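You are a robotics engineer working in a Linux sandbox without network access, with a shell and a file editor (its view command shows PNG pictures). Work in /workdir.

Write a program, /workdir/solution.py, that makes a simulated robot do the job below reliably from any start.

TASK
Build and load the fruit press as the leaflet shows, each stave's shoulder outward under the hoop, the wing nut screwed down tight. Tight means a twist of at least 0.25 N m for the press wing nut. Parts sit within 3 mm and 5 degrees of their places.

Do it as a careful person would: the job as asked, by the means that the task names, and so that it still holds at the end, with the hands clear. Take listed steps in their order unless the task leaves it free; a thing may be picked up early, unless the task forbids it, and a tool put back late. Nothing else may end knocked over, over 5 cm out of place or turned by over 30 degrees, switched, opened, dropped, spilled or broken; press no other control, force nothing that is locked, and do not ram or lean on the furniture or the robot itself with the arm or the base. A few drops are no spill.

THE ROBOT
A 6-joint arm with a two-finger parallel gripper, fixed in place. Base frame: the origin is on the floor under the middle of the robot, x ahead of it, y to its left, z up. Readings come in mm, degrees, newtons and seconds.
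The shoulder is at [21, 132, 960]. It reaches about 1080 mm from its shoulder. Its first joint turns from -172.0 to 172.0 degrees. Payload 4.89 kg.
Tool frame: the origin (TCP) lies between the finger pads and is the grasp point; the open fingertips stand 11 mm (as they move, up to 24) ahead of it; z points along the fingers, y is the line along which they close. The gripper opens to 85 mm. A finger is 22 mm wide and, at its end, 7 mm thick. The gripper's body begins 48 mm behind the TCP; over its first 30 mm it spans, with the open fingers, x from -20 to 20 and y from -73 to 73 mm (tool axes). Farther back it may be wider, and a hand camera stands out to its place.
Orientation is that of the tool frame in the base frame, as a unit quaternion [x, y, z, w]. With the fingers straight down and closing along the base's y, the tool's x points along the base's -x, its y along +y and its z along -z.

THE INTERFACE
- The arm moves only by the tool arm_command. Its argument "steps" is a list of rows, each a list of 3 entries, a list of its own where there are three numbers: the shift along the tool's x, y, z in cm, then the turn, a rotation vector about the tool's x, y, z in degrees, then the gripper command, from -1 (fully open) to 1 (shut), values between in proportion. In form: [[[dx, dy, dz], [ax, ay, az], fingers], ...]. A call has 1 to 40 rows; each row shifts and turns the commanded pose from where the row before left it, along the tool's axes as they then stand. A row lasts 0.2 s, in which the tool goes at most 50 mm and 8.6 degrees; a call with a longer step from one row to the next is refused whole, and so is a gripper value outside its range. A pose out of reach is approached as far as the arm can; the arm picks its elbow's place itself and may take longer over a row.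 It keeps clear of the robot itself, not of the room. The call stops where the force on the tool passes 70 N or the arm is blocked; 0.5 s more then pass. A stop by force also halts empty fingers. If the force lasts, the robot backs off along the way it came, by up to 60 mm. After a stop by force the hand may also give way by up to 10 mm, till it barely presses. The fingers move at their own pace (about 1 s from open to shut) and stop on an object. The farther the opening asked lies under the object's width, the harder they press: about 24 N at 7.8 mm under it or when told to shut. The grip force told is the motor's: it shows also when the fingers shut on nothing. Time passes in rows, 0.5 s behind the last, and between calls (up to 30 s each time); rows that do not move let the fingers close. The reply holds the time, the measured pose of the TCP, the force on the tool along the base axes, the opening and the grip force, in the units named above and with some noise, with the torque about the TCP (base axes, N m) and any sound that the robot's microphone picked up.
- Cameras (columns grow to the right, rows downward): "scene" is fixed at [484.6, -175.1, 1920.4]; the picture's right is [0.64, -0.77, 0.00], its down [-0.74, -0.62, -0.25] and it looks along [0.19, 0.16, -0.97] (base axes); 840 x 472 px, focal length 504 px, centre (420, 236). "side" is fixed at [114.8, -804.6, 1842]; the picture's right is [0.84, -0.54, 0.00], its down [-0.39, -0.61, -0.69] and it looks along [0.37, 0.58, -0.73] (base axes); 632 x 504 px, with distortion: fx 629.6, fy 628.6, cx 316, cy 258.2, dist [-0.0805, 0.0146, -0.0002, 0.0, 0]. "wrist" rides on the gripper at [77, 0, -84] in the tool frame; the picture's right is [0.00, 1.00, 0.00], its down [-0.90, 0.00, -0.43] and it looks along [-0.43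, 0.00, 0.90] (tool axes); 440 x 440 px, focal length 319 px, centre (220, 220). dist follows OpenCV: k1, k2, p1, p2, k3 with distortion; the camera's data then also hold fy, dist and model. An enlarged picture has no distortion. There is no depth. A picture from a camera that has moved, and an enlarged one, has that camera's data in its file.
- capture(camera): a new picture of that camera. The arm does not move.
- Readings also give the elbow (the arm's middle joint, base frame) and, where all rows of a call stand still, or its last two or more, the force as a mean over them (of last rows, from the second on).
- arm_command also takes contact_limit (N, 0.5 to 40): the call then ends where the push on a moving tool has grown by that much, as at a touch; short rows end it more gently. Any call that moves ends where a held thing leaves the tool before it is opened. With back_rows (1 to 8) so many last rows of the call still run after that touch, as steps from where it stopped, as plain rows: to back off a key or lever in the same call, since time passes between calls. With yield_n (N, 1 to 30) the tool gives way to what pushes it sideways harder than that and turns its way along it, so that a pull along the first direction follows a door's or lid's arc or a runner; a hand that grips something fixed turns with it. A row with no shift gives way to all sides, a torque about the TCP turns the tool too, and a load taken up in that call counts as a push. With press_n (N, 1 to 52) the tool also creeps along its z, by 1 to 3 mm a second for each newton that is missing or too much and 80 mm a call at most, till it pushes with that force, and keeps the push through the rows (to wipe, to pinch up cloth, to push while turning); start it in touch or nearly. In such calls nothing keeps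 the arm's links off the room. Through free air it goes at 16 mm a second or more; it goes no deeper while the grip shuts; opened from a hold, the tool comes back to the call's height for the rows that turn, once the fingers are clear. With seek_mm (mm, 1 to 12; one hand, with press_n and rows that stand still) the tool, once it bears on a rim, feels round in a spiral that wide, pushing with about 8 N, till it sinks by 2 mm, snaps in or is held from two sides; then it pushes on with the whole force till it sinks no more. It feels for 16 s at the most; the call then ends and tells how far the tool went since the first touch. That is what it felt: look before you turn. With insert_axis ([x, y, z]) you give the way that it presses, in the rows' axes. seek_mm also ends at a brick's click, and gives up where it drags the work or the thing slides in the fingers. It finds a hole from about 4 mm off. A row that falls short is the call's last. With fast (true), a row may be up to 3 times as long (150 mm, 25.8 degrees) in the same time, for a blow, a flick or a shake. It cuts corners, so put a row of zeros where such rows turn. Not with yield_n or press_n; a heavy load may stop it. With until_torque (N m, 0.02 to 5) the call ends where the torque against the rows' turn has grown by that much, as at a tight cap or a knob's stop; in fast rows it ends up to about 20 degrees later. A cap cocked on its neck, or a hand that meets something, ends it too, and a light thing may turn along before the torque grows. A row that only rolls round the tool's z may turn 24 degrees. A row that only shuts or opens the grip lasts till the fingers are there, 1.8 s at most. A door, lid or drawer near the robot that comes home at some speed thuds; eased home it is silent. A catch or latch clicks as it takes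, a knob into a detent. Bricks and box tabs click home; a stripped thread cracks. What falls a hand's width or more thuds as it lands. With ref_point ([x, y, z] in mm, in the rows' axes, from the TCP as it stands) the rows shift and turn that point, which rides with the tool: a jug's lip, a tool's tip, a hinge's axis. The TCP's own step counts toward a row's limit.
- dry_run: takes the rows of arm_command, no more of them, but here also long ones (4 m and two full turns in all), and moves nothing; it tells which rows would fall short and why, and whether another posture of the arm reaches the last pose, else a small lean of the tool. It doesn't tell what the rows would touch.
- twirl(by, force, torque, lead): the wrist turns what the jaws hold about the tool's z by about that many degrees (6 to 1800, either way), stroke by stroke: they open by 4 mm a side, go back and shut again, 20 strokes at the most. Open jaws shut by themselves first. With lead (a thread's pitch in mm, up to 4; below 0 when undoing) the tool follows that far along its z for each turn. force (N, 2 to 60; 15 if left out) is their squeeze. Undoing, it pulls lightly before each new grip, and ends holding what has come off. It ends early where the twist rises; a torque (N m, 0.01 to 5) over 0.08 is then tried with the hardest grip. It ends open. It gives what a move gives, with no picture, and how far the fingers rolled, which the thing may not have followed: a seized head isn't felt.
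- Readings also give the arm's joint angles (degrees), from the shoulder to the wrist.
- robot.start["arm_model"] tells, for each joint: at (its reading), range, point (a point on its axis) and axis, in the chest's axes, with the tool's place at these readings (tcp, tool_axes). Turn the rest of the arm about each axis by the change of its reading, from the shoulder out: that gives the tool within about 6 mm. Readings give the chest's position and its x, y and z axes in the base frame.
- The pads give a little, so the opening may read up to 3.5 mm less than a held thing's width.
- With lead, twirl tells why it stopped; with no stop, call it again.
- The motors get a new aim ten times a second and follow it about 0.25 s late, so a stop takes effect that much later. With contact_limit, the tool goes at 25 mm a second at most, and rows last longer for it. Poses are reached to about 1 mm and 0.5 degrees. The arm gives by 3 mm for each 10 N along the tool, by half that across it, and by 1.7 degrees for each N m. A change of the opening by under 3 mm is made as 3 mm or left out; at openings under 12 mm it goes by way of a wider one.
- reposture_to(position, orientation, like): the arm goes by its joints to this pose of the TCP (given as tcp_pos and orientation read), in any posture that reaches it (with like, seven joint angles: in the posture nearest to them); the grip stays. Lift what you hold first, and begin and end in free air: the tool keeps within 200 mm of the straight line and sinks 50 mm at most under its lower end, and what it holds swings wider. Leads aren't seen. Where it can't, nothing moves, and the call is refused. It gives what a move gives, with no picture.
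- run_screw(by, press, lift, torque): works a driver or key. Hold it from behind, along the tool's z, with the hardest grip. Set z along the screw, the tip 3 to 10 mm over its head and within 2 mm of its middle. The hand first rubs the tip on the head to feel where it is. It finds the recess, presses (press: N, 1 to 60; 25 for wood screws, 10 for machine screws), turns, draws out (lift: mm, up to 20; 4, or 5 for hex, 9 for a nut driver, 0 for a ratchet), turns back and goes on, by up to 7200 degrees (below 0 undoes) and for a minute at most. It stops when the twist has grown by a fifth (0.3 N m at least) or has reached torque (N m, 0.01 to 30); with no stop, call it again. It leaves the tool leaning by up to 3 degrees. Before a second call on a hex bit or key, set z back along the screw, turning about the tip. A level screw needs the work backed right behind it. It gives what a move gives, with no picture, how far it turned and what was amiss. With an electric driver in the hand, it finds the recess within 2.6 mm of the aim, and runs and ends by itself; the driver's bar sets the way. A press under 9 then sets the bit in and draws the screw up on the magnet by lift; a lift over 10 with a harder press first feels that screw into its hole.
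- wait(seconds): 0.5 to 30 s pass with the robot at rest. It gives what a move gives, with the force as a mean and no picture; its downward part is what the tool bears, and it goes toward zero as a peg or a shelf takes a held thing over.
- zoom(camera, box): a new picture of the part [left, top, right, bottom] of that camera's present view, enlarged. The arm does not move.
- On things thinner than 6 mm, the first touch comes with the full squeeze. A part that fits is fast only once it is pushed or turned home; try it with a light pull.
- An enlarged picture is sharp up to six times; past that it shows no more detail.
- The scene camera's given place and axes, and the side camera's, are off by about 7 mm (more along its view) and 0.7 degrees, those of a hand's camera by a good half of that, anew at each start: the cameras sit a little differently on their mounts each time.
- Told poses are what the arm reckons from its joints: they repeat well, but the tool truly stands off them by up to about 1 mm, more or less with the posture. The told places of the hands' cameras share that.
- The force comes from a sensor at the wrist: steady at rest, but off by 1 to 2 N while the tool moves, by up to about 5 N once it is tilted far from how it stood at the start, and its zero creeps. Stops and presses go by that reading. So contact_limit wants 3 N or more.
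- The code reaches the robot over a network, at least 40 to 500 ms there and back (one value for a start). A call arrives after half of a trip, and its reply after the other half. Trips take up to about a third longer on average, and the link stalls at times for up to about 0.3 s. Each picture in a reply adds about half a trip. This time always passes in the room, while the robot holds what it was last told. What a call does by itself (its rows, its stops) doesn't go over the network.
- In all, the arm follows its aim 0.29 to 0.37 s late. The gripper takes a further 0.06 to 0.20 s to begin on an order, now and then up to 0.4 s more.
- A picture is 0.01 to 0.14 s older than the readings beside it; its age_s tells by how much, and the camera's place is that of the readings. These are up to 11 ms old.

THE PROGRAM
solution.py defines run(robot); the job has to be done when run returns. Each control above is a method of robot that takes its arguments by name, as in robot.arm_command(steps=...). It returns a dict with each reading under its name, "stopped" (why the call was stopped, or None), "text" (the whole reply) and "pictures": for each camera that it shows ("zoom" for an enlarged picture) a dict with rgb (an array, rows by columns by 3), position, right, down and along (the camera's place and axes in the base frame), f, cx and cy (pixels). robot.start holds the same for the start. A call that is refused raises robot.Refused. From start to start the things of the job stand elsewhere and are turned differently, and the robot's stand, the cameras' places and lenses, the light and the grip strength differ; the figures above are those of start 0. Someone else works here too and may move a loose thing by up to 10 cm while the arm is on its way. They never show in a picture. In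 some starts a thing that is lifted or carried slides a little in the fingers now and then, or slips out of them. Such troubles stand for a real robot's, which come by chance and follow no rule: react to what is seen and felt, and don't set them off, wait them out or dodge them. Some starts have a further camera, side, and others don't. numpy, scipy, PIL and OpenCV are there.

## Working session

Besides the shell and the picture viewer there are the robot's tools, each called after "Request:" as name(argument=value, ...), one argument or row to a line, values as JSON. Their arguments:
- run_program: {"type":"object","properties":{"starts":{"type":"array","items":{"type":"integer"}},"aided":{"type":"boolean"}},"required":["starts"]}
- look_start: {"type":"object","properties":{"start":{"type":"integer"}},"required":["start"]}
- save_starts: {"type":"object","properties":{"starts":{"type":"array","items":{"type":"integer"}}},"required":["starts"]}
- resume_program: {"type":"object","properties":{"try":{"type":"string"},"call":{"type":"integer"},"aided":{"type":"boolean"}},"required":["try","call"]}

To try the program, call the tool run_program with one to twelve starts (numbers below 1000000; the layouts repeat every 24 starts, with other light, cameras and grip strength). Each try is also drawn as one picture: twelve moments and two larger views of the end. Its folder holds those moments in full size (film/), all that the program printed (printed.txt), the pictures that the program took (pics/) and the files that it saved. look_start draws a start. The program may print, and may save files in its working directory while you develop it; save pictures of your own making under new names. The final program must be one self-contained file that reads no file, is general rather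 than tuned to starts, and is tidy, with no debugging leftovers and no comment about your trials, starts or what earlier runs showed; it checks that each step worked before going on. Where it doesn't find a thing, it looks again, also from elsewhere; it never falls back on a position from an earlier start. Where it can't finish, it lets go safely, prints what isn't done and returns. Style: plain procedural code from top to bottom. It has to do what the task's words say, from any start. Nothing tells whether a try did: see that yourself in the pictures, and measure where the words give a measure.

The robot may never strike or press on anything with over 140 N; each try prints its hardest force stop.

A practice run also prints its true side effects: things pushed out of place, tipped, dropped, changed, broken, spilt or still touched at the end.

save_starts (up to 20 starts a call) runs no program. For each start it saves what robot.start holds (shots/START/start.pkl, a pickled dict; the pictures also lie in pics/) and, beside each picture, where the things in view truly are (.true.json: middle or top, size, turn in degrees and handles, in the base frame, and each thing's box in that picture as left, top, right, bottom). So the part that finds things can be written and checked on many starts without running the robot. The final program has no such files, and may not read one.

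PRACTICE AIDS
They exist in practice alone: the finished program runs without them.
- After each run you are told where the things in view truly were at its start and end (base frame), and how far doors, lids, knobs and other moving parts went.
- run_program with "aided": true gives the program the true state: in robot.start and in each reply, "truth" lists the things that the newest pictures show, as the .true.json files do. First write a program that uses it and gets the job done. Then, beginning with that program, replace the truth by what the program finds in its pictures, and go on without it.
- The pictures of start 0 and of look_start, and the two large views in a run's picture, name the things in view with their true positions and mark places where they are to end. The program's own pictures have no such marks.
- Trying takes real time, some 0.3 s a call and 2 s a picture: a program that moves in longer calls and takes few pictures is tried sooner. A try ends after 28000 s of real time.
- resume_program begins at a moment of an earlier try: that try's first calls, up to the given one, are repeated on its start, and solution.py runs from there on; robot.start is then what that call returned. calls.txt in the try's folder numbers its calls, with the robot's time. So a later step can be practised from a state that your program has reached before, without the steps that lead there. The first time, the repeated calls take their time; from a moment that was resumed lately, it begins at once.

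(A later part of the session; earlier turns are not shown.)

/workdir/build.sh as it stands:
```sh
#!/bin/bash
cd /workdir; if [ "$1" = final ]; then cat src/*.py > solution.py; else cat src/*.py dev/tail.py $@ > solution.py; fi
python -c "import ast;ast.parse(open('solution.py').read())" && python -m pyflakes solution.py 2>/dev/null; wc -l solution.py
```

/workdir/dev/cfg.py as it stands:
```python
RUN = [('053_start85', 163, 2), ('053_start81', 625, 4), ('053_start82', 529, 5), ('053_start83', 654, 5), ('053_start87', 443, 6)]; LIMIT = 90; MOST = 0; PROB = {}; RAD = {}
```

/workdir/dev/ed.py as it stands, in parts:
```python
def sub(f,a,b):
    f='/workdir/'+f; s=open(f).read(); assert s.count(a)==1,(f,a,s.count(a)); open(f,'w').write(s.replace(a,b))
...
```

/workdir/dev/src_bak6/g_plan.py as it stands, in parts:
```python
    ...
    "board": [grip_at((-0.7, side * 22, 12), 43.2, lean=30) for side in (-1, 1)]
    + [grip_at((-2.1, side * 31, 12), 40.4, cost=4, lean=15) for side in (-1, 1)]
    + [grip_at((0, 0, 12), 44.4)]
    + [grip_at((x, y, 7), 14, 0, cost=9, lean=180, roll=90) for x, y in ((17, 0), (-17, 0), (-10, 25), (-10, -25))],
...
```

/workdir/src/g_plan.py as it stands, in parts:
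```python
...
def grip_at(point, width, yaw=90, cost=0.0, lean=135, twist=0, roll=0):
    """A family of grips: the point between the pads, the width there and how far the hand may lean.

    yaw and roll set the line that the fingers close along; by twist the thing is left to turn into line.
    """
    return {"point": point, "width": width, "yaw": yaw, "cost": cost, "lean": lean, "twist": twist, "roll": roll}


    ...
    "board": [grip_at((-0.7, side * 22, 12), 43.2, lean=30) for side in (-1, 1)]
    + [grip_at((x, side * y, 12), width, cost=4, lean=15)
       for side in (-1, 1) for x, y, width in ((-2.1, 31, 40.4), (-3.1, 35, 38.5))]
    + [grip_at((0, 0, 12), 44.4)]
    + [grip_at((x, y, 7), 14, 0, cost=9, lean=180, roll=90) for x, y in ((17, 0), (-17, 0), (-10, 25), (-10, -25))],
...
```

```bash
cd /workdir; cat src/i_steps.py | sed -n 330,600p; cat src/h_look.py
```

```text
    elif thing["place"][0] not in steps_to_do(job):
        check_press(job)


def check_press(job):
    """Looks from all round whether the parts are still in their places, above all those of the latest step."""
    views, parts = inspect_press(job), placed(job)
    check_parts(job, views, [thing for thing in parts if thing["place"][0] == parts[-1]["place"][0]])


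# ---------------------------------------------------------------- the wing nut

def round_spindle(job, tool, angle):
    """Poses that take the tool round the spindle by an angle, clockwise as seen from above."""
    parts = np.linspace(0, angle, int(abs(angle) / 4.7) + 2)[1:]
    return [job["press"] @ pose(yaw=-part) @ inverse(job["press"]) @ tool for part in parts]


def stroke(job):
    """Presses on the nut and turns it as far as the wrist goes. False where the twist rises first."""
    angle = STROKE_END - posture(job["arm"], job["tool"])["roll"]
    return move(job, round_spindle(job, job["aim"], angle), press_n=6, until_torque=0.15)


def start_nut(job):
    """Turns the held nut on to the thread, and tries with a light pull whether it has caught."""
    for _ in range(3):
        if stroke(job):
            if not move(job, [shifted(job["aim"], 9 * UP)], step=1, contact_limit=11):
                return holding(job)
        elif holding(job):
            move(job, round_spindle(job, job["aim"], STROKE_START - posture(job["arm"], job["tool"])["roll"]))
        if not (holding(job) and move(job, [shifted(job["aim"], 25 * UP)], step=5, contact_limit=11)
                and set_down(job, job["held"]["goal"])):
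            break
    return False


def grip_anew(job):
    """Lets go of the nut, turns back over its wings by half a turn and grips it again."""
    tool = tool_pose((*job["press"][:2, 3], job["tool"][2, 3]), heading(job["tool"][:3, 0]))
    set_grip(job, job["held"]["width"] + 10)
    job["aim"] = job["tool"]
    raised = shifted(job["aim"], 28 * UP)
    move(job, [raised, raised, round_spindle(job, raised, -90)[-1], shifted(tool, 28 * UP)], step=15)
    move(job, [trimmed(job, tool, ORIGIN)], step=5, contact_limit=TOUCH)
    set_grip(job, 0)


def tighten(job):
    """Turns on degree by degree till the nut bears the twist wanted."""
    for _ in range(20):
        move(job, round_spindle(job, job["aim"], 1.0))
        if job["twist"] > TIGHT:
            return True
    return False


def screw_down(job):
    """Screws the started nut down on the blocks, tightens it and lets go. False where it isn't tight."""
    top, tight = job["tool"][2, 3], False
    for _ in range(24):
        if posture(job["arm"], job["tool"])["roll"] > STROKE_END - 90:
            grip_anew(job)
        tight = holding(job) and not stroke(job) and tighten(job)
        if tight or not holding(job):
            break
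    down = top - job["tool"][2, 3]
    set_grip(job, job["width"] + 14)
    job["held"], job["aim"] = None, job["tool"]
    move(job, column(job, job["aim"], (10, 30, 60)), step=20)
    return tight and down > 6


# ---------------------------------------------------------------- the leaflet's steps

def filled(job, step):
    """The numbers of a step's places that hold their part."""
    return [thing["place"][1] for thing in placed(job) if thing["place"][0] == step]


def steps_to_do(job):
    return [step for step, (_, _, places) in STEPS.items() if len(filled(job, step)) < len(places)]


def built_over(job):
    """The parts in their places that belong to steps after the first one that is still to do."""
    steps = list(STEPS)
    return [thing for thing in placed(job) if steps.index(thing["place"][0]) > steps.index(steps_to_do(job)[0])]


def open_goals(job, step):
    """The goals for the places of a step that are still empty."""
    name, entry, places = STEPS[step]
    done, goals = filled(job, step), []
    for index, place in enumerate(places):
        if index in done:
            continue
        frame, turns = job["press"] @ pose(*place), [0]
        goal = make_goal(frame, 0.5, entry=entry, place=(step, index))
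        if name == "stave":
            before, after = ((index + side) % len(places) in done for side in (-1, 1))
            goal.update(cost=1.5 - 0.7 * (before or after), facing=0.4 * (before - after) * frame[:3, 1],
                        door=30 * frame[:3, 0])
        elif name == "wing nut":
            tool = frame @ tool_pose(ORIGIN)
            turn = posture(job["arm"], tool)["roll"] - STROKE_START
            turns = [turn, turn + 180]
            goal.update(cost=5, facing=-5 * (pose(yaw=turn) @ tool)[:3, 0], threaded=True)
        elif name in ("hoop", "block"):
            turns = [0, 180]
        goals += [dict(goal, pose=frame @ pose(yaw=turn)) for turn in turns]
    return goals


def plan_aside(job, thing, *ignored):
    """A plan that stands a thing on a free spot, or else lays it there on its side."""
    plan = plan_move(job, thing, free_spots(job, thing, pose()), *ignored)
    if plan or stands(thing):
        return plan
    attitude = pose(roll=NUT_ON_SIDE) if thing["pose"][2, 2] < -0.9 else laid_flat(job, thing["kind"], thing["pose"])
    spots = free_spots(job, thing, attitude)
    for spot in spots:
        spot["cost"] += 4 * spot["pose"][:3, 2] @ direction(heading(spot["pose"][:3, 3])) + 4
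    return plan_righting(job, thing, *ignored) or plan_move(job, thing, spots, *ignored)


def movable(job, thing):
    """The other parts that may be moved for a thing's sake."""
    return [other for other in [*filter(is_loose, job["things"]), *built_over(job)] if other is not thing]


def lying_over(job, thing, goal=None):
    """The uppermost movable part that lies on a thing in the press, or in its place at a goal; or None."""
    level = goal["pose"][2, 3] if goal else middle_of(thing)[2] + 5
    outline_points = KDTree(points_of(dict(thing, pose=goal["pose"]) if goal else thing)[:, :2])
    above = [other for other in movable(job, thing) if in_press(job, other) and middle_of(other)[2] > level
             and np.sum(outline_points.query(points_of(other)[:, :2])[0] < 1.5) > 8]
    return max(above, key=lambda other: middle_of(other)[2], default=None)


def in_the_way(job, plan, others):
    """Those of the others that leave the hand no room to carry out a plan."""
    return [other for other in others if room_to_take(job, plan, points_of(other))[0] <= ROOM_TO_TAKE
            or room_to_set(job, plan["goal"], plan, points_of(other)) <= LEAST_GAP]


def make_way(job, thing, goals, depth=0):
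    """A thing to set aside, with its plan: the one that can't be put in as it stands, or one in its way."""
    if upper := lying_over(job, thing):
        return make_way(job, upper, [], depth)
    others = movable(job, thing)
    wish = plan_move(job, thing, goals, *others)
    crowded = wish and any(room_to_set(job, wish["goal"], wish, points_of(other)) <= LEAST_GAP for other in others)
    if not (crowded or wish and thing.get("moves", 0) > 1) and (plan := plan_aside(job, thing)):
        return thing, plan
    if in_press(job, thing):
        others += [other for other in placed(job) if other["place"][0] == steps_to_do(job)[0] and other is not thing]
    wish = wish or plan_aside(job, thing, *others)
    for other in in_the_way(job, wish, others) if wish and depth < 2 else ():
        if study(job, other) and (found := make_way(job, other, [], depth + 1))[1]:
            return found
    return thing, None


def free_up(job, thing, goals):
    """Rights a thing that can't be put in as it lies, moves it into the open, or clears the way to it."""
    moved, plan = make_way(job, thing, goals)
    if plan:
        carry_out(job, moved, plan)
    elif is_known(job, thing) and not in_press(job, thing) and (plan := plan_drag(job, thing)):
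        drag(job, thing, *plan)


def clear_round_press(job):
    """Sets aside those parts that the hand could not take once the basket stands."""
    basket = np.vstack([apply(job["press"] @ pose(*place), SHAPES[name]["surface"])
                        for name, _, places in list(STEPS.values())[:4] for place in places])

    def hemmed_in(thing):
        return (thing["kind"] in ("block", "wing nut") and norm(middle_of(thing) - job["press"][:3, 3]) < 200
                and all(room_to_take(job, grip, basket)[0] <= 5 for grip in grips_for(job, thing) if grip["cost"] < 3))

    for _ in range(6):
        thing = next(filter(hemmed_in, job["things"]), None)
        if thing and study(job, thing):
            free_up(job, thing, [])


def next_part(job, name):
    """The loose part of a kind to take next: the uppermost in the press, else the nearest that gave no trouble."""
    def order(thing):
        if in_press(job, thing):
            return 0, -middle_of(thing)[2]
        return 1 + thing.get("tries", 0), norm(middle_of(thing) - job["press"][:3, 3])

    return min((thing for thing in job["things"] if thing["kind"] == name and is_loose(thing)), key=order, default=None)


def work_on(job, step, thing):
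    """Makes one try at putting a part in a place of a step, or at clearing the way for that."""
    goals = open_goals(job, step) if thing["pose"][2, 2] > 0.95 else []
    for goal in goals:
        goal["cost"] += norm(goal["pose"][:3, 3] - thing["pose"][:3, 3]) / (5 if in_press(job, thing) else 200)
    free = sorted((goal for goal in goals if not lying_over(job, thing, goal)), key=lambda goal: goal["cost"])
    plan = not lying_over(job, thing) and plan_move(job, thing, free)
    vacant = "left" in thing and all(other["place"] != thing["left"] for other in placed(job))
    thing["tries"] = thing.get("tries", 0) + 1
    hard = built_over(job) or not plan or thing["tries"] > 3
    if lies_awry(job, thing) and thing["tries"] % 3 == 1:
        push_in(job, thing)
    elif vacant and hard and near_enough(thing, 2.8 if thing["tries"] < 6 else 3.6):
        thing["place"] = thing["left"]
    elif plan:
        carry_out(job, thing, plan)
    elif goals and not free and not in_press(job, thing):
        free_up(job, lying_over(job, thing, goals[0]), [])
    elif thing["tries"] > 1 or next_part(job, thing["kind"]) is thing:
        free_up(job, thing, free)
    plain_to_see = in_press(job, thing) and thing["score"] > 0.6
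    if is_known(job, thing) and is_loose(thing) and thing["tries"] > 3 and not plain_to_see:
        look_anew(job, thing)


def build(job):
    """Keeps working on the first step that has an empty place, till none is left or one won't come right."""
    tries, surveys = Counter(), Counter()
    while steps := steps_to_do(job):
        step, (name, _, places) = steps[0], STEPS[steps[0]]
        if tries[step] > 20 + 5 * len(places) or surveys[step] > 5:
            return
        if name == "stave" and not tries[step]:
            clear_round_press(job)
        tries[step] += 1
        thing = next_part(job, name)
        if not thing:
            surveys[step] += 1
            survey(job, (0, 40, -40)[surveys[step] % 3])
            inspect_press(job)
        elif study(job, thing):
            work_on(job, step, thing)


def run(robot):
    job = {"robot": robot, "arm": measure_arm(robot.start), "frame": np.eye(4), "opening": FULLY_OPEN,
           "cast": np.zeros(2), "things": [], "held": None, "tight": False, "chance": np.random.default_rng(0)}
    take_reading(job, robot.start)
    job["aim"] = job["tool"]
    try:
        if find_press(job):
            survey(job)
            if short_of(job, GRIPS):
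                survey(job, 40)
            build(job)
    except robot.Refused as refusal:
        print("The robot refused a call:", refusal)
        job["aim"] = job["tool"]
    if job["held"]:
        lower_blind(job)
        let_go(job)
    move(job, column(job, job["aim"], [80]))
    undone = steps_to_do(job) + ([] if job["tight"] else ["tightening the nut"])
    print("Not done: " + ", ".join(undone) + "." if undone else "The press is built and loaded, and its nut is tight.")


# ---------------------------------------------------------------- looking round

def find_base(job, height, yaw):
    """Finds the red base with the hand at a height and a yaw, and the table's colour round the base."""
    move(job, column(job, job["aim"], [height - job["aim"][2, 3]]))
    job["mount"], views = np.zeros(6), []
    for row in ([(590, 170), (620, 0), (590, -170)], [(480, -420), (450, 0), (480, 420)]):
        for x, y in row:
            move(job, swing_path(job["arm"], job["aim"], tool_pose((x, y, height), yaw)))
            views.append(take_view(job))
        low = np.array([400, -600, height - 650])
        volume = evidence(views, [view["colours"]["red"] for view in views], low, low + (700, 1200, 400), 10.0) ** 2
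        radii = norm(np.stack(np.mgrid[-12:13, -12:13], axis=-1)) * 10
        disc = np.where(radii < 92, 1.0, -0.5 * (radii < 120)) / np.sum(radii < 92)
        response = cv2.filter2D(np.ascontiguousarray(volume), -1, disc)
        if response.max() > 0.4:
            break
    else:
        return None
    top = low + 10 * np.array(np.unravel_index(response.argmax(), response.shape))
    ring = top + [radius * direction(angle) for radius in range(130, 260, 8) for angle in range(0, 360, 3)] - 45 * UP
    tints = np.vstack([sample(log_colours(view["rgb"]), project(view, ring))[in_sight(view, ring), :2]
                       for view in views])
    job["cast"] = np.median(tints, axis=0)
    for radius in (0.1, 0.05, 0.03):
        job["cast"] = np.median(tints[norm(tints - job["cast"]) < radius], axis=0)
    views = [prepare_view(job, view) for view in views]
    guesses = [pose(top - 45 * UP, yaw) for yaw in range(0, 360, 30)]
    return best_fit("base", guesses, views, (30, 30, 30, 0.01, 0.01, 20), (20, 14, 9, 6, 4))


def red_limbs(frame, views):
    """How red the views are where the base would have its feet and its spout in a pose."""
    points = SHAPES["base"]["surface"]
    points = apply(frame, points[norm(points[:, :2]) > 100])
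    return np.mean(np.concatenate([sample(view["colours"]["red"], project(view, points))[in_sight(view, points)]
                                   for view in views]))


def fit_base(job, base, views):
    """Fits the base's pose and the error of the camera's mount. Gives the share of its edges that fit."""
    spread, fits = (20, 20, 20, 0.01, 0.01, 5), []
    rough = fit(base, views, spread, (12, 8, 6, 4, 3), mount=job["mount"])
    for yaw in range(0, 180, 6):
        turned = dict(base, pose=base["pose"] @ pose(yaw=yaw))
        for view in views:
            view["camera"] = nudged(view["told"], rough)
        mount = fit(turned, views, spread, (3, 2, 2, 1.5, 1, 1, 0.7, 0.7), top_edges, rough)
        match = np.mean([find_edges(view, *top_edges(turned, view), 2, 2)[1] > 0.15 for view in views])
        fits.append((match, turned["pose"], mount))
    match, frame, job["mount"] = max(fits, key=lambda one: one[0])
    base["pose"] = max(frame, frame @ pose(yaw=180), key=lambda one: red_limbs(one, views))
    return match


def note_press(job, base):
    job["table"], job["press"] = base["pose"][2, 3], base["pose"] @ pose(FLOOR_OVER_TABLE * UP)
    job["things"] = [base, {"kind": "spindle", "pose": job["press"]}]


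def calibrate(job, base):
    """Measures the base from all sides and squares the working frame with it. False where its edges don't fit."""
    note_press(job, base)
    top, views = apply(base["pose"], 55 * UP), []
    for side, distance, slant, aside in ((100, 300, 25, 0), (0, 360, 25, 120), (0, 380, 6, 0), (0, 290, 25, 0),
                                         (0, 310, 48, 0), (0, 360, 25, -120), (-80, 300, 25, 0), (-155, 300, 25, 0)):
        look_from(job, top + (0, aside, 0), side, distance, slant)
        views.append(take_view(job, top, 115))
    match = fit_base(job, base, views)
    skew = wrapped(heading(base["pose"][:3, 0]), 90)
    base["pose"] = turn_frame(job, skew if match > 0.7 and abs(skew) < 35 else 0) @ base["pose"]
    note_press(job, base)
    return match > 0.7


def find_press(job):
    """Finds the base where the scene camera looks and measures it; if need be with a second look."""
    scene, height = job["robot"].start["pictures"]["scene"], job["tool"][2, 3]
    eye, along = np.array(scene["position"]), np.array(scene["along"])
    turn_frame(job, heading(eye + along * (height - 400 - eye[2]) / along[2]))
    for yaw in (0, 25):
        base = find_base(job, height, yaw)
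        if base and calibrate(job, base):
            return True
    return False


def survey(job, side=0.0):
    """Looks over the whole table from a side, and notes what is on it."""
    middle, views = np.r_[job["press"][:2, 3], job["table"]], []
    for x, turn, row in ((-70, 20, range(-520, 601, 220)), (170, -20, range(580, -521, -220))):
        for y in row:
            look_from(job, middle + (x, y, 0), side + turn, 440)
            views.append(take_view(job))
    low, high = middle + (-330, -750, 0), middle + (460, 800, 190)
    if "edges" not in job:
        map_table(job, views, low, high)
    look_again(job, views, low + 2 * UP, high, 8)


def inspect(job, place, sides=(-50, 50), distance=280, slant=CAMERA_TILT):
    """Looks at a place from near by."""
    target, views = np.r_[place[:2], max(place[2], job["table"] + 25)], []
    for side in sides:
        look_from(job, target, side, distance, slant)
        views.append(take_view(job))
    low = np.r_[place[:2] - 170, job["table"] + 2]
    look_again(job, views, low, low + (340, 340, 190), 3)
    return views


def press_views(job, height, sides):
    target, views = apply(job["press"], height * UP), []
    for side in sides:
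        look_from(job, target, side, 270)
        views.append(take_view(job, target, 110))
    return views


def inspect_press(job):
    """Looks into the press from all round, for parts that lie loose in it."""
    views, low = press_views(job, 70, (-140, -45, 45, 140)), np.r_[job["press"][:2, 3] - 80, job["table"] + 30]
    look_again(job, views, low, low + (160, 160, 170), 3)
    if filled(job, "the staves") and short_of(job, ["block"]):
        search_basket(job, views)
    return views


def look_anew(job, thing):
    """Forgets a thing that may be other than it seems, and looks for it afresh."""
    forget(job, thing)
    if in_press(job, thing):
        inspect_press(job)
    else:
        inspect(job, middle_of(thing), (-80, 0, 80), 330)


def study(job, thing):
    """Looks at a thing before it is taken, and from more sides if it has tumbled. False where it isn't there."""
    if in_press(job, thing):
        inspect_press(job)
    elif stands(thing):
        inspect(job, middle_of(thing))
    if is_known(job, thing) and not (stands(thing) or in_press(job, thing)):
        inspect(job, middle_of(thing), (-125, -45, 45, 125), 240, 38)
    return is_known(job, thing)
```

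```bash
cd /workdir; cat src/b_shapes.py src/c_arm.py src/d_cam.py; cat dev/x_drop2.py dev/tail.py
```

```text
# ---------------------------------------------------------------- shapes

def prism(outline, *heights):
    return np.array([(x, y, z) for z in heights for x, y in outline], float)


def oblong(left, right, half):
    return [(x, y) for x in (left, right) for y in (-half, half)]


def arc(radius, first=0.0, last=360.0, count=25, middle=0.0):
    return [(middle + radius * direction(angle)[0], radius * direction(angle)[1])
            for angle in np.linspace(first, last, count)]


def half_moon(radius, gap, middle, *heights):
    """A disc's part beyond a chord; the origin lies that middle's way from the disc's centre."""
    angle = np.degrees(np.arccos(gap / radius))
    return prism(arc(radius, -angle, angle, 13, -middle), *heights)


def ball(radius, middle):
    return np.vstack([prism(arc(radius * direction(angle)[0], count=13), radius * direction(angle)[1])
                      for angle in range(-75, 76, 30)]) + middle


def surface_points(pieces, spacing):
    points = []
    for piece in pieces:
        for a, b, c in piece[ConvexHull(piece).simplices]:
            count = int(np.ceil(max(norm([b - a, c - b, a - c])) / spacing))
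            i, j = np.triu_indices(count + 1)
            points.append(a + np.outer(i, b - a) / count + np.outer(count - j, c - a) / count)
    points = np.vstack(pieces + points)
    return points[np.unique(np.round(points / (0.7 * spacing)), axis=0, return_index=True)[1]]


def outside(planes, points):
    """About how far points lie outside the convex pieces with these faces; below zero within them."""
    return np.min([(points @ plane[:, :3].T + plane[:, 3]).max(1) for plane in planes], axis=0)


def shape(colour, count, pieces, turns=(), spacing=4.0):
    """A kind of thing: convex pieces that stand on z = 0, and the turns that leave it looking the same."""
    corners = np.vstack(pieces)
    middle = (corners.min(0) + corners.max(0)) / 2
    surface = surface_points(pieces, spacing)
    chance = np.random.default_rng(0)
    cloud = chance.uniform(corners.min(0) - 10, corners.max(0) + 10, (6000, 3))
    planes = [ConvexHull(piece).equations for piece in pieces]
    depth = outside(planes, cloud)
    return {"colour": colour, "count": count, "pieces": pieces, "corners": corners, "middle": middle,
            "radius": norm(corners - middle).max(), "surface": surface, "spacing": spacing, "planes": planes,
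            "inner": cloud[depth < 0][:50], "shell": cloud[(depth > 4) & (depth < 10) & (cloud[:, 2] > 0)][:70],
            "twins": [pose(middle, *turn) @ pose(-middle) for turn in ((0, 0, 0), *turns)]}


FLIP = [(0, 0, 180)]
TONGUE = oblong(-6.7, 1.4, 14.8) + [(2.7, -7.5), (3.1, 0), (2.7, 7.5)]
SHAPES = {
    "base": shape("red", 1, [prism(arc(95, count=49), 28, 52), prism(arc(80.5, count=11), 52, 58),
                             prism(oblong(-122, -121, 8.5) + oblong(-91, -90, 16.5), 33, 42)]
                  + [apply(pose(yaw=angle), piece) for angle in (0, 120, 240)
                     for piece in (prism(oblong(70, 114, 12), 0, 7), prism(oblong(66, 86, 10), 7, 28))],
                  spacing=5),
    "spindle": shape("steel", 1, [prism(arc(7, count=13), 0, SPINDLE_TOP)], spacing=3),
    "leaflet": shape("white", 1, [np.vstack([prism(oblong(0, 8, 210), 0), prism(oblong(160, 168, 210), 248)])],
                     spacing=8),
    "rack": shape("brown", 1, [prism(oblong(-53, 53, 116), 0, 24)], spacing=5),
    "pulp bundle": shape("pale", 2, [np.vstack([half_moon(47.3, 10.3, 29.5, 0, 60),
                                                half_moon(50, 9, 29.5, 8, 52)])], FLIP),
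    "board": shape("pale", 2, [half_moon(53, 8.6, 31, 1, 13)], FLIP),
    "stave": shape("oak", 10, [
        np.vstack([prism(oblong(-5.3, 5.3, 13.4), 0), prism(oblong(-6.7, 6.7, 14.8), 1, SHOULDER)]),
        np.vstack([prism(TONGUE, SHOULDER, 95.6), prism(oblong(-6.7, -3, 14.8), 103.0)])]),
    "hoop": shape("dark", 1, [prism(arc(68.4, angle, angle + 15, 2) + arc(72.4, angle, angle + 15, 2), 0, 18)
                              for angle in range(0, 360, 15)]
                  + [prism(oblong(71 * side, 94 * side, 7), 0, 18) for side in (-1, 1)], FLIP),
    "block": shape("brown", 4, [prism(oblong(-38.6, 38.6, 10.7), 0.3, 21.7)], [(0, 0, 90), (0, 0, 180), (0, 0, 270)]),
    "wing nut": shape("red", 1, [prism(arc(30), 0, 7.5), prism(arc(18.1), 7.5, 36),
                                 ball(9.3, (-54, 0, 27.5)), ball(9.3, (54, 0, 27.5))]
                      + [np.vstack([prism(arc(6, count=13, middle=22), 0),
                                    prism(arc(6, count=13, middle=27.5), end)])[:, ::-1] for end in (-54, 54)]),
}


def base_edges():
    """Points on the edges of the base's bright top faces, each with the way that leads off its face."""
    edges = [(89.5 * way + 52 * UP, -way) for way in map(direction, range(0, 360, 4))]
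    for angle in range(18, 360, 36):
        out, along = direction(angle), direction(angle + 90)
        for apothem, side, spread in ((76.6, 1, 1.5), (71.3, -1, 1), (56.7, 1, 1), (52.4, -1, 1)):
            edges += [(apothem * out + spread * step * along + 58 * UP, side * out) for step in range(-12, 13, 4)]
        edges += [(step * out + 15.25 * side * along + 58 * UP, -side * along)
                  for step in range(60, 70, 3) for side in (-1, 1)]
    edges += [(np.array([step * end, 5.5 * side, 50]), np.array([0, side, 0]))
              for step in range(15, 46, 3) for end in (-1, 1) for side in (-1, 1)]
    edges += [(5 * way + (FLOOR_OVER_TABLE + SPINDLE_TOP) * UP, way) for way in map(direction, range(0, 360, 10))]
    return np.array(edges).transpose(1, 0, 2)


BASE_EDGES = base_edges()


def hand_boxes(width):
    """The gripper and its camera at an opening, as the low and high corners of boxes in the tool frame."""
    tip, half = fingertip(width), width / 2
    finger = [((-11, half, tip - 38), (11, half + 7, tip)),
              ((-11, half + 7, tip - 38), (11, half + 14, tip - 12)),
              ((-14, half, -48), (14, min(half + 32, 74), tip - 35)),
              ((-19.5, half - 4, -48), (19.5, half + 16, tip - 39))]
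    other = [((x, -far, z), (wide, -near, deep)) for (x, near, z), (wide, far, deep) in finger]
    body = [((-20, -62 - width / 7, -84), (20, 62 + width / 7, -48)), ((-39, -39, -200), (39, 39, -80)),
            ((-58, -18, -115), (-37, 18, -77)), ((37, -14, -115), (102, 14, -76))]
    return np.array(finger + other + body, float)


def box_corners(box):
    return np.array(list(itertools.product(*box.T)))


# ---------------------------------------------------------------- the arm

def measure_arm(start):
    """Link lengths from the arm model that the robot reports."""
    model = start["arm_model"]
    point, across = np.array(model["point"]), np.array(model["axis"][1])

    def span(first, second):
        step = point[second] - point[first]
        return norm(step - across * (step @ across))

    return {"axis": point[0] + start["chest position"], "upper": span(1, 3), "fore": span(3, 4),
            "wrist": span(4, 6) ** 2 - ((point[6] - point[5]) @ model["axis"][6]) ** 2,
            "side": (point[6] - point[0]) @ across,
            "hand": (model["tcp"] - point[5]) @ model["axis"][6], "roll": model["range"][6][1], "front": 0.0}


def posture(arm, tool):
    """Where the arm's joints lie for a tool pose, the reach and the swing that are left, and the last joint's angle."""
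    along = tool[:3, 2]
    knuckle = tool[:3, 3] - arm["hand"] * along
    offset = knuckle - arm["axis"]
    swing = heading(offset) - np.degrees(np.arcsin(min(1.0, arm["side"] / norm(offset[:2]))))
    across = direction(swing + 90)
    out = np.cross(along, across)
    out /= norm(out)
    wrist = knuckle - np.sqrt(arm["wrist"]) * out
    reach = wrist - arm["side"] * across - arm["axis"]
    length = norm(reach)
    foot = (length ** 2 + arm["upper"] ** 2 - arm["fore"] ** 2) / (2 * length)
    rise = np.sqrt(max(0.0, arm["upper"] ** 2 - foot ** 2))
    elbow = arm["axis"] + (foot * reach + rise * np.cross(reach, across)) / length
    roll = np.degrees(np.arctan2(along @ np.cross(tool[:3, 0], out), -tool[:3, 0] @ out))
    limit = MAST_SWING + MAST_SLOPE * max(0.0, MAST_HEAD - elbow[2])
    return {"joints": np.array([elbow, arm["axis"] + reach, wrist, knuckle]), "roll": roll,
            "spare": arm["upper"] + arm["fore"] - length, "swing": wrapped(swing - arm["front"]) + limit}


def reachable(arm, tool, spare=4.0):
    stance = posture(arm, tool)
    return stance["spare"] > spare and stance["swing"] > 0 and abs(stance["roll"]) < arm["roll"] - 3


def grip_command(width):
    return float(np.clip(1 - 2 * width / FULLY_OPEN, -1, 1))


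def fingertip(width):
    """How far the fingertips stand ahead of the TCP at an opening."""
    return np.sqrt(57.5 ** 2 - (width / 2 - 5.5) ** 2) - 33


def take_reading(job, reply):
    job["tool"] = job["frame"] @ pose_from(Rotation.from_quat(reply["orientation"]), reply["tcp_pos"])
    job["width"] = reply["grip_width"]
    job["twist"] = reply["wrist_torque"][2]
    return reply


def turn_frame(job, angle):
    """Turns the frame that the program works in about the robot's middle."""
    turn = pose(yaw=-angle)
    for name in ("frame", "tool", "aim"):
        job[name] = turn @ job[name]
    job["arm"].update(axis=apply(turn, job["arm"]["axis"]), front=job["arm"]["front"] - angle)
    return turn


def move(job, path, step=45.0, **options):
    """Leads the tool through a list of poses. False where it touched something or fell short."""
    stops = [job["aim"]]
    for goal in path:
        start = stops[-1]
        count = int(np.ceil(max(norm(goal[:3, 3] - start[:3, 3]) / step, norm(turn_between(start, goal)) / 8, 1)))
        stops += [blend(start, goal, (k + 1) / count) for k in range(count)]
    stops.append(stops[-1])
    for first in range(0, len(stops) - 1, 40):
        part = stops[first:first + 41]
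        rows = [[((inverse(a) @ b)[:3, 3] / 10).tolist(), turn_between(a, b).tolist(),
                 grip_command(job["opening"])] for a, b in zip(part, part[1:])]
        reply = take_reading(job, job["robot"].arm_command(steps=rows, **options))
        if reply["stopped"] or "out of reach" in reply["text"]:
            if "left the tool" in reply["text"]:
                set_grip(job, 0)
            job["aim"] = job["tool"]
            return False
        job["aim"] = part[-1]
    if not options:
        gap = norm(job["tool"][:3, 3] - job["aim"][:3, 3])
        job["aim"] = blend(job["aim"], job["tool"], 1.0 if gap > 3 else 0.3)
    return True


def set_grip(job, opening):
    job["opening"] = opening
    rows = [[[0, 0, 0], [0, 0, 0], grip_command(opening)]] * 2
    take_reading(job, job["robot"].arm_command(steps=rows))


def swing_path(arm, start, goal):
    """Poses from one place in free air to another, turning the way that the last joint allows."""
    ends = [frame[:3, 3] - arm["axis"] for frame in (start, goal)]
    rolls = [posture(arm, frame)["roll"] for frame in (start, goal)]
    swings = [heading(end) for end in ends]
    plain = [pose(yaw=-swing) @ nudged(frame, [0, 0, 0, 0, 0, -roll])
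             for frame, swing, roll in zip((start, goal), swings, rolls)]
    count = int(max(norm(ends[1] - ends[0]) / 42, abs(rolls[1] - rolls[0] - swings[1] + swings[0]) / 7)) + 1
    path = []
    for share in np.arange(1, count) / count:
        swing, roll, radius, height = np.array([1 - share, share]) @ [
            [swing, roll, norm(end[:2]), end[2]] for swing, roll, end in zip(swings, rolls, ends)]
        frame = nudged(pose(yaw=swing) @ blend(*plain, share), [0, 0, 0, 0, 0, roll])
        frame[:3, 3] = arm["axis"] + radius * direction(swing) + height * UP
        path.append(drawn_in(arm, frame))
    return path + [goal]


def drawn_in(arm, tool, spare=4.0):
    """The pose, pulled toward the robot and away from its mast as far as it takes to be within reach."""
    while True:
        stance, outward = posture(arm, tool), heading(tool[:3, 3] - arm["axis"])
        if stance["spare"] < spare:
            tool = shifted(tool, (stance["spare"] - spare - 0.5) * direction(outward))
        elif stance["swing"] < 0:
            tool = shifted(tool, 4 * direction(outward + 90))
        else:
            return tool


# ---------------------------------------------------------------- pictures

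def take_view(job, target=None, radius=None):
    """A wrist picture; with a target, one that is enlarged to show that radius round it."""
    if target is None:
        picture = job["robot"].capture(camera="wrist")["pictures"]["wrist"]
    else:
        seen = CAMERA_AXES @ (apply(inverse(job["tool"]), target) - CAMERA_PLACE)
        half = int(np.clip(radius * CAMERA_FOCAL / seen[2], 40, CAMERA_SIZE / 2 - 10))
        middle = np.clip(CAMERA_SIZE / 2 + CAMERA_FOCAL * seen[:2] / seen[2], half, CAMERA_SIZE - half)
        box = [int(value) + side * half for side in (-1, 1) for value in middle]
        picture = job["robot"].zoom(camera="wrist", box=box)["pictures"]["zoom"]
    axes = np.transpose([picture["right"], picture["down"], picture["along"]])
    view = {"told": job["frame"] @ pose_from(Rotation.from_matrix(axes), picture["position"]),
            "f": picture["f"], "centre": np.array([picture["cx"], picture["cy"]]) - 0.5,
            "rgb": picture["rgb"], "tool": job["tool"], "width": job["width"]}
    return prepare_view(job, view)


def log_colours(rgb):
    red, green, blue = np.log(cv2.GaussianBlur(rgb.astype(np.float32), (0, 0), 0.8) + 3).transpose(2, 0, 1)
    return np.dstack([red - green, blue - green, green])


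def prepare_view(job, view):
    """Adds the true camera, the part of the picture that the hand leaves clear, and the colours; glare may be pale."""
    view["camera"] = nudged(view["told"], job["mount"])
    boxes = [box_corners(box) for box in hand_boxes(view["width"])[:8]]
    for box in boxes:
        box[:, 1] = np.copysign(np.maximum(abs(box[:, 1]), view["width"] / 2), box[:, 1].sum())
    boxes = [apply(view["tool"], box) for box in boxes]
    view["clear"] = 1 - cv2.dilate(hull_mask(view, boxes), np.ones((9, 9))).astype(np.float32)
    view["height"] = np.zeros_like(view["clear"])
    tints = log_colours(view["rgb"])
    view["brightness"] = tints[..., 2] + 0.6 * tints[..., 0]
    tints[..., :2] -= job["cast"]
    table = tints[..., 2][(norm(tints[..., :2]) < 0.03) & (view["clear"] > 0) & (tints[..., 2] > 4)]
    tints[..., 2] -= np.percentile(table, 55) if len(table) > 4000 else 5.0
    tints[..., :2] += np.maximum(tints[..., :1] - 0.6, 0) * np.float32([-1, 0.2])
    a, b, level = tints.transpose(2, 0, 1)
    costs = {}
    for name, samples in COLOURS.items():
        cost = np.min([(a - red) ** 2 + (b - blue) ** 2 + 0.16 * (level - level.clip(low, high)) ** 2
                       for red, blue, low, high in samples], axis=0)
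        costs[name] = cv2.morphologyEx(cost, cv2.MORPH_CLOSE, np.ones((5, 5))) if name in ("pale", "brown") else cost
    least = np.min(list(costs.values()), axis=0)
    odds = {name: np.exp((least - cost) / 0.005) for name, cost in costs.items()}
    view["colours"] = {name: value / sum(odds.values()) for name, value in odds.items()}
    glare = np.clip((view["rgb"][..., 1].astype(np.float32) - 240) / 10, 0, 1)
    view["colours"]["pale"] = np.maximum(view["colours"]["pale"], glare)
    view["tints"], view["likeness"] = tints * np.float32([1, 1, 0.25]), {}
    return view


def hull_mask(view, pieces):
    mask = np.zeros(view["rgb"].shape[:2], np.uint8)
    for piece in pieces:
        hull = cv2.convexHull(project(view, piece).clip(-9000, 9000).astype(np.float32))
        cv2.fillConvexPoly(mask, np.round(hull * 16).astype(np.int32), 1, shift=4)
    return mask


def project(view, points):
    seen = (points - view["camera"][:3, 3]) @ view["camera"][:3, :3]
    return view["centre"] + view["f"] * seen[..., :2] / np.maximum(seen[..., 2:], 1.0)


def in_sight(view, points):
    """Whether points lie in the picture, and neither behind the hand nor behind a known thing."""
    pixels = project(view, points)
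    return (sample(view["clear"], pixels) > 0.9) & (sample(view["height"], pixels) < points[:, 2] + 8)


def sample(image, pixels):
    """The image's values at a list or a table of pixel places."""
    if not len(pixels):
        return np.zeros(pixels.shape[:-1] + image.shape[2:])
    values = cv2.remap(image, pixels.reshape(len(pixels), -1, 2).astype(np.float32), None, cv2.INTER_LINEAR)
    return values.reshape(pixels.shape[:-1] + image.shape[2:])
exec(open('/workdir/dev/rs.py').read()); exec(open('/workdir/dev/cfg.py').read())
_R = np.random.default_rng(_time.time_ns()); _D = {'n': 0}
_move0 = move
def move(job, path, step=45.0, **o):
    h = job['held']
    if _P['p'].n > globals().get('LIMIT', 330) and not h: raise StopIteration
    if h and step == 21 and not h.get('rolled') and 'place' in h['goal']:
        h['rolled'] = 1
        if h['moves'] == 1 and _D['n'] < MOST and _R.random() < PROB.get(h['kind'], 0):
            full = path + [waiting_pose(job, h['goal']) @ h['grip']]
            stops = [blend(a, b, s) for a, b in zip(full, full[1:]) for s in np.arange(0, 1, 10 / max(10, norm((a - b)[:3, 3])))] + full[-1:]
            ks = [k for k, f in enumerate(stops) if norm((f @ inverse(h['grip']) - job['press'])[:2, 3]) < RAD.get(h['kind'], 95) and k > 2]
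            if ks:
                _D['n'] += 1; k = int(_R.choice(ks))
                if not _move0(job, stops[:k:2] + [stops[k]], step): return False
                set_grip(job, min(85, job['width'] + 10)); set_grip(job, 0) if RAD.get('shut', 1) else None; job['aim'] = job['tool']
                _log('!! INJECT', h['kind'], (inverse(job['press']) @ held_pose(job))[:3, 3].round(), 'w', job['width'])
                return False
    return _move0(job, path, step, **o)
_sv = survey
def survey(job, *a):
    _D['sv'] = _D.get('sv', 0) + 1
    if _D['sv'] > 4: raise StopIteration
    return _sv(job, *a)
def _test(robot):
    try:
        if not RUN: return _run(robot)
        import glob
        pic = next(iter(robot.start['pictures'].values()))
        def off(r):
            v = _pk.load(open(glob.glob('/workdir/runs/%s*' % r[0])[0] + '/v%04d.pkl' % r[1], 'rb'))
            return norm((inverse(v['job']['frame']) @ v['told'])[:3, 3] - pic['position'])
        r = min(RUN, key=off); print(r, off(r))
        job = _resume(robot, *r[:2])
        for s in list(STEPS)[r[2]:]: del STEPS[s]
        build(job); move(job, column(job, job["aim"], [80]))
        print('undone', steps_to_do(job), job['tight'])
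    except StopIteration: print('LIMIT')


# ======================= development wrapper =======================
import pickle as _pk, time as _time, copy as _copy
np.set_printoptions(suppress=True, precision=1, linewidth=200); import warnings; warnings.simplefilter("ignore", UserWarning)
_P = {'depth': 0}
class _Proxy:
    def __init__(s, robot): s._r = robot; s.start = robot.start; s.Refused = robot.Refused; s.n = 0; s.t = 0; s.truth = robot.start.get('truth'); s.log = open('calls.log', 'w')
    def __getattr__(s, name):
        def call(**kw):
            r = getattr(s._r, name)(**kw); s.n += 1; s.t = r.get('time_s') or s.t
            if 'truth' in r: s.truth = r['truth']
            known = ('text','truth','pictures','stopped','chest axes','chest position','elbow','joint angles','orientation','time_s','tcp_pos','ft_force','wrist_torque','grip_width','finger_force',"joints allow a turn about the tool's z of",'taken')
            a = {k: (len(v) if k == 'steps' else v) for k, v in kw.items()}
            st = (r.get('stopped') or '').replace('the force on the tool changed by as much as was asked', 'TOUCH').replace("; the commanded pose now lies on the row's line, as far along as the tool got", '')
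            ex = {k: v for k, v in r.items() if k not in known and k != 'mean force' and 'times; it has' not in k and not k.startswith('stopped in')} or ''
            s.log.write('#%d %s %s t%s p%s F%s T%s w%s/%s %s %s\n' % (s.n, name[:4], a, r.get('time_s'), r.get('tcp_pos'), r.get('ft_force'), r.get('wrist_torque'), r.get('grip_width'), r.get('finger_force'), st, ex)); s.log.flush()
            if ex or (st and 'TOUCH' not in st and 'torque grew' not in st): _log('!!', st, ex, r.get('tcp_pos'), 'w', r.get('grip_width'))
            return r
        return call
def _log(*a):
    if 'p' in _P: _P['f'].write('#%d t%d ' % (_P['p'].n, _P['p'].t) + ' '.join(str(x) for x in a) + '\n'); _P['f'].flush()
def _e(T): return '%s%s' % (T[:3, 3], Rotation.from_matrix(T[:3, :3]).as_euler('ZYX', degrees=True))
def _t(t): return t and '%s %s s%.2f f%.2f v%.1f' % (t['kind'], _e(t['pose']), t.get('score', -1), t.get('fill', -1), t.get('sights', -1))
def _state(job): return _copy.deepcopy({k: v for k, v in job.items() if k != 'robot'})
def _wrap(name, after):
    f = globals().get(name)
    if not f: return
    def g(job, *a, **k):
        before = _copy.deepcopy(job['held']) if isinstance(job, dict) and 'held' in job else None
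        n = len(job.get('things', [])); t0 = _time.process_time()
        r = f(job, *a, **k); _P['dt'] = _time.process_time() - t0; after(job, r, before, *a); return r
    globals()[name] = g
def _view(job, v, b, *a):
    p = _P['p']; v['n'] = p.n
    _pk.dump({**{k: v[k] for k in ('told','camera','f','rgb','tool','width','centre','n')}, 'truth': p.truth, 'job': {k: x for k, x in _state(job).items() if k != 'bare' or 'bare' not in _P}}, open('v%04d.pkl' % p.n, 'wb'))
    if 'bare' in job: _P['bare'] = 1
_wrap('take_view', _view)
_wrap('calibrate', lambda job, r, b, base: _log('calibrate', r, _t(base), job['mount'], 'frame', round(heading(job['frame'][:3, 0]), 1)))
_wrap('survey', lambda job, r, b, *a: _log('survey %.0fs' % _P['dt'], 'short', short_of(job, SHAPES), ' '.join('%s%d' % (t['kind'][:2], 100 * t.get('score', 0)) for t in job['things'] if 'place' not in t)))
_wrap('inspect_press', lambda job, r, b: _log('inspect_press %.0fs' % _P['dt'], [v['n'] for v in r], [_t(dict(t, pose=inverse(job['press']) @ t['pose'])) for t in job['things'] if is_loose(t) and in_press(job, t)], 'short', short_of(job, SHAPES)))
_wrap('inspect', lambda job, r, b, place, *a: _log('inspect %.0fs' % _P['dt'], place[:2].round(), [v['n'] for v in r], ' '.join('%s%d' % (t['kind'][:2], 100 * t.get('score', 0)) for t in sorted(job['things'], key=lambda t: norm(middle_of(t) - place)) if is_loose(t) and norm(middle_of(t) - place) < 170), 'short', short_of(job, SHAPES)))
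def _plan(p): return 'grip %s w%.0f o%.0f c%.1f -> %s' % (_e(p['grip']), p['width'], p['opening'], p['total'], p['goal'].get('place', (0, _e(p['goal']['pose'])))[1])
_wrap('take', lambda job, r, b, t, p: _log('TAKE', r, _t(t), _plan(p), 'w', job['width']))
def _held(job, r, b, *a):
    d = b['grip'] @ inverse(job['held']['grip']); k = SHAPES[b['kind']]
    tr = [dict(t, centre=apply(job['frame'], t['centre'])) for t in _P['p'].truth or []]
    tr = [t for t in tr if norm(t['centre'] - apply(held_pose(job), k['middle'])) < 20]
    big = norm(d[:3, 3]) > 2 or norm(turn_between(np.eye(4), d)) > 2 
    _log('  held', b['kind'][:2], _e(d), 'w', job['width'], 'err', *(tr and (apply(inverse(held_pose(job)), tr[0]['centre']) - k['middle'], tr[0]['tilt'], round(np.degrees(np.arccos(min(1, held_pose(job)[2, 2]))))) or ()), 'SLID' if big else '')
_wrap('measure_held', _held)
_wrap('borne_out', lambda job, r, b, t, *a: _log('  borne', r, _t(_P['fits'][-1])[:2], '%.2f f%.2f v%.2f' % tuple(_P['fits'][-1][k] for k in ('score', 'fill', 'sights')), 'held' if job['held'] else 'grip' if job['opening'] == 0 else 'pre'))
_so = slide_out
def slide_out(job):
    a = job['aim']; _so(job)
    if a is not job['aim']: _log('  SLIDE_OUT', (job['aim'] - a)[:3, 3])
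_wrap('lower', lambda job, r, b, goal, *a: _log('  lower', r, job['held'] and (inverse(goal) @ held_pose(job))[:3, 3]))
_wrap('carry', lambda job, r, b, *a: _log('  carry', r, '%.1fs' % _P['dt'], job['tool'][:3, 3].round()))
_wrap('make_way', lambda job, r, b, *a: _log('make_way %.0fs' % _P['dt'], _t(r[0]), bool(r[1])))
_wrap('work_on', lambda job, r, b, step, t: step not in steps_to_do(job) and (_log('STEP', step, True), _pk.dump(_state(job), open('state_%04d.pkl' % _P['p'].n, 'wb'))))
_bf = best_fit
def best_fit(*a):
    r = _bf(*a); _P['fits'] = (_P.get('fits', []) + [r])[-2:]; return r
def _chk(job, r, b, t, v, fresh):
    f = max([x for x in _P['fits'] if x['kind'] == t['kind']], key=score_of); _P['fits'] = []
    if fresh or f['sights'] >= 1: _log('  CHECK' if fresh or 'place' not in t else '  old', 'place' in t, _t(dict(f, pose=inverse(t['goal']) @ f['pose'])), '' if fresh else 'OLD')
_pv = press_views
def press_views(*a):
    _P['fits'] = []; return _pv(*a)
_wrap('in_place', _chk)
_wrap('tighten', lambda job, r, b: _log('  tighten', r, job['tool'][2, 3].round(1), job['twist']))
_wrap('stroke', lambda job, r, b: _P['f'].write('[%.1f %.2f]' % (job['tool'][2, 3], job['twist'])))
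for _n in ('start_nut', 'screw_down', 'look_for_fallen', 'check_press', 'put_aside', 'drag', 'let_tip', 'push_in'):
    _wrap(_n, lambda job, r, b, *a, _n=_n: _log(' ', _n, r if not isinstance(r, dict) else _t(r), *[_t(x) for x in a if isinstance(x, dict) and 'kind' in x and 'pose' in x]))
_run = run
def run(robot):
    _P['f'] = open('log.txt', 'w'); _P['p'] = _Proxy(robot)
    try: (globals().get('_test') or _run)(_P['p'])
    finally: _log('END cpu %.0f' % _time.process_time())
```

```bash
cd /workdir; python - <<'E'
import sys; sys.path.insert(0,'dev')
from ed import *
sub('src/g_plan.py','''    + [grip_at((x, side * y, 12), width, cost=4, lean=15)
       for side in (-1, 1) for x, y, width in ((-2.1, 31, 40.4), (-3.1, 35, 38.5))]
''','''    + [grip_at((-2.1, side * 31, 12), 40.4, cost=4, lean=15) for side in (-1, 1)]
''')
E
awk 'length>120' src/*.py; ./build.sh dev/x_drop2.py; cat dev/ed.py; cat lr; ls runs | tail -12
```

```text
2206 solution.py
def sub(f,a,b):
    f='/workdir/'+f; s=open(f).read(); assert s.count(a)==1,(f,a,s.count(a)); open(f,'w').write(s.replace(a,b))
def fn(f,name,new):
    """replace a top-level function"""
    import re
    f='/workdir/'+f; s=open(f).read(); a=s.index('def %s('%name); m=re.search(r'\n\n\n(?=\S)|\Z',s[a:]); b=a+m.start()
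    open(f,'w').write(s[:a]+new.strip('\n')+(s[b:] or '\n'))
#!/bin/bash
# lr RUN FROM [N] [WIDTH]: compact log from a call on
/workdir/lg $1 '' 260 | sed -e 's/^\[.*\]#/#/' | awk -v a=$2 '{n=substr($1,2)+0} n>=a' | grep -vE 'borne True|old True|carry True|^\[|held.*err[^S]*$|lower True|CHECK True|check_press|look_for_f' | sed -e 's/ o[0-9]* c[0-9.]*//' -e 's/inspect_press [0-9]*s \[[0-9, ]*\]/IP/' -e 's/inspect [0-9]*s \(\[[^]]*\]\) \[[0-9, ]*\]/I \1/' -e 's/; the commanded.*measured one//' -e 's/ ba[0-9]* sp0//' | cut -c1-${4:-170} | head -${3:-30}
053_start82
053_start83
053_start84
053_start85
053_start86
053_start87
054_start85
055_start82
056_start81
057_start81
058_start82
059_start85
```

Request:
resume_program(
  try="053_start85",
  call=163,
  aided=true,
)

```text
start 85: the program ran to its end; ended at 501 s after 45 calls; force stops 0; side effects: none; picture: runs/060_start85/film.png
truly, at the start (base frame, mm): oak stave middle [817.0, 291.0, 792.0], turned 15.0 degrees; oak stave middle [626.0, 423.0, 792.0], turned -109.0 degrees; oak stave middle [827.0, -102.0, 792.0], turned -122.0 degrees; oak stave middle [785.0, -2.0, 792.0], turned 117.0 degrees; oak stave middle [839.0, -14.0, 792.0], turned -173.0 degrees; oak stave middle [821.0, 68.0, 792.0], turned -172.0 degrees; oak stave middle [847.0, 214.0, 792.0], turned 115.0 degrees; oak stave middle [482.0, 296.0, 792.0], turned 8.0 degrees; oak stave middle [693.0, 359.0, 792.0], turned 74.0 degrees; oak stave middle [723.0, 26.0, 792.0], turned 69.0 degrees; pulp bundle middle [474.0, 180.0, 771.0], turned -174.0 degrees; half-moon board middle [590.0, 205.0, 747.0], turned -70.0 degrees; pulp bundle middle [588.0, 43.0, 771.0], turned -140.0 degrees; half-moon board middle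 [565.0, 314.0, 747.0], turned -80.0 degrees; press block middle [716.0, -261.0, 751.0], turned -90.0 degrees; press block middle [522.0, -445.0, 751.0], turned -98.0 degrees
truly, at the end (base frame, mm): oak stave middle [817.0, 291.0, 792.0], turned 15.0 degrees; oak stave middle [626.0, 423.0, 792.0], turned -109.0 degrees; oak stave middle [827.0, -102.0, 792.0], turned -122.0 degrees; oak stave middle [785.0, -2.0, 792.0], turned 117.0 degrees; oak stave middle [839.0, -14.0, 792.0], turned -173.0 degrees; oak stave middle [821.0, 68.0, 792.0], turned -172.0 degrees; oak stave middle [847.0, 214.0, 792.0], turned 115.0 degrees; oak stave middle [482.0, 296.0, 792.0], turned 8.0 degrees; oak stave middle [693.0, 359.0, 792.0], turned 74.0 degrees; oak stave middle [723.0, 26.0, 792.0], turned 69.0 degrees; pulp bundle middle [660.0, -130.0, 813.0], turned -91.0 degrees; half-moon board middle [659.0, -131.0, 851.0], turned -91.0 degrees; pulp bundle middle [659.0, -70.0, 813.0], turned 91.0 degrees; half-moon board middle [660.0, -69.0, 851.0], turned 90.0 degrees; press block middle [716.0, -261.0, 751.0], turned -90.0 degrees; press block middle [522.0, -445.0, 751.0], turned -98.0 degrees
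('053_start85', 163, 2) 0.3162277660169031
undone [] False
```

```bash
cd /workdir; ./lr 060_start85 0 40; cd dev; time python mock.py 30 2>&1 | tail -8
```

```text
#8 IP ['board [-4. 30.8 61.9][95.1 0. -0.] s0.73'] 
#8 make_way 2s board [655.4 -69.4 844.3][95.1 -0. -0.] s0.73 True
#16 TAKE True board [655.4 -69.4 844.3][95.3 -0. -0.] s0.73 grip [-2.1 31. 23.6][-90. 0. 180.] w40 -> [574.2 125. 740.4][135. 0. 0.] w 40.0
#27 I [575. 125.] bo97 
#33 TAKE True board [574.1 125.6 740.4][133.9 0.2 -0.] s0.97 grip [-0.7 -24.9 25.8][-90. 15. -180.] w43 -> 0 w 43.6
#44 STEP the boards True
#45 END cpu 8
30 [] 61s rows 2582 {'look': 25.0, 'go': 25.0, 'down': 7.8, 'leave': 0.4} [] 
    pu(118/200 r40 g2) pu(73/87 r41 g2) bo(114/200 r44 g2) bo(76/187 r55 g2) wi*ASIDE*(11/12 r15 g10) st(65/70 r30 g13) st(41/117 r37 g17) st(7/70 r28 g16) st(26/69 r23 g17) st(7/69 r47 g14) st(47/70 r24 g17) st(44/69 r41 g17) st(7/69 r42 g17) st(7/70 r37 g17) st(7/69 r48 g17) ho(119/200 r38 g12) bl(142/200 r38 g2) bl(151/200 r36 g2) bl(69/166 r37 g3) bl(109/200 r47 g3) wi(160/200 r36 g12)
real	1m1.624s
user	1m2.573s
sys	0m0.190s
```

```bash
cd /workdir; cp -r src dev/src_bak7; echo "RUN = None; LIMIT = 950; MOST = 3; PROB = {'pulp bundle': 0.17, 'board': 0.22, 'stave': 0.05, 'hoop': 0.35, 'block': 0.2, 'wing nut': 0.5}; RAD = {'stave': 110, 'hoop': 130}" > dev/cfg.py; ./build.sh; df -h /workdir | tail -1; du -sh runs
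```

```text
2168 solution.py
/dev/vda        252G   11G   71G  14% /
9.1G	runs
```

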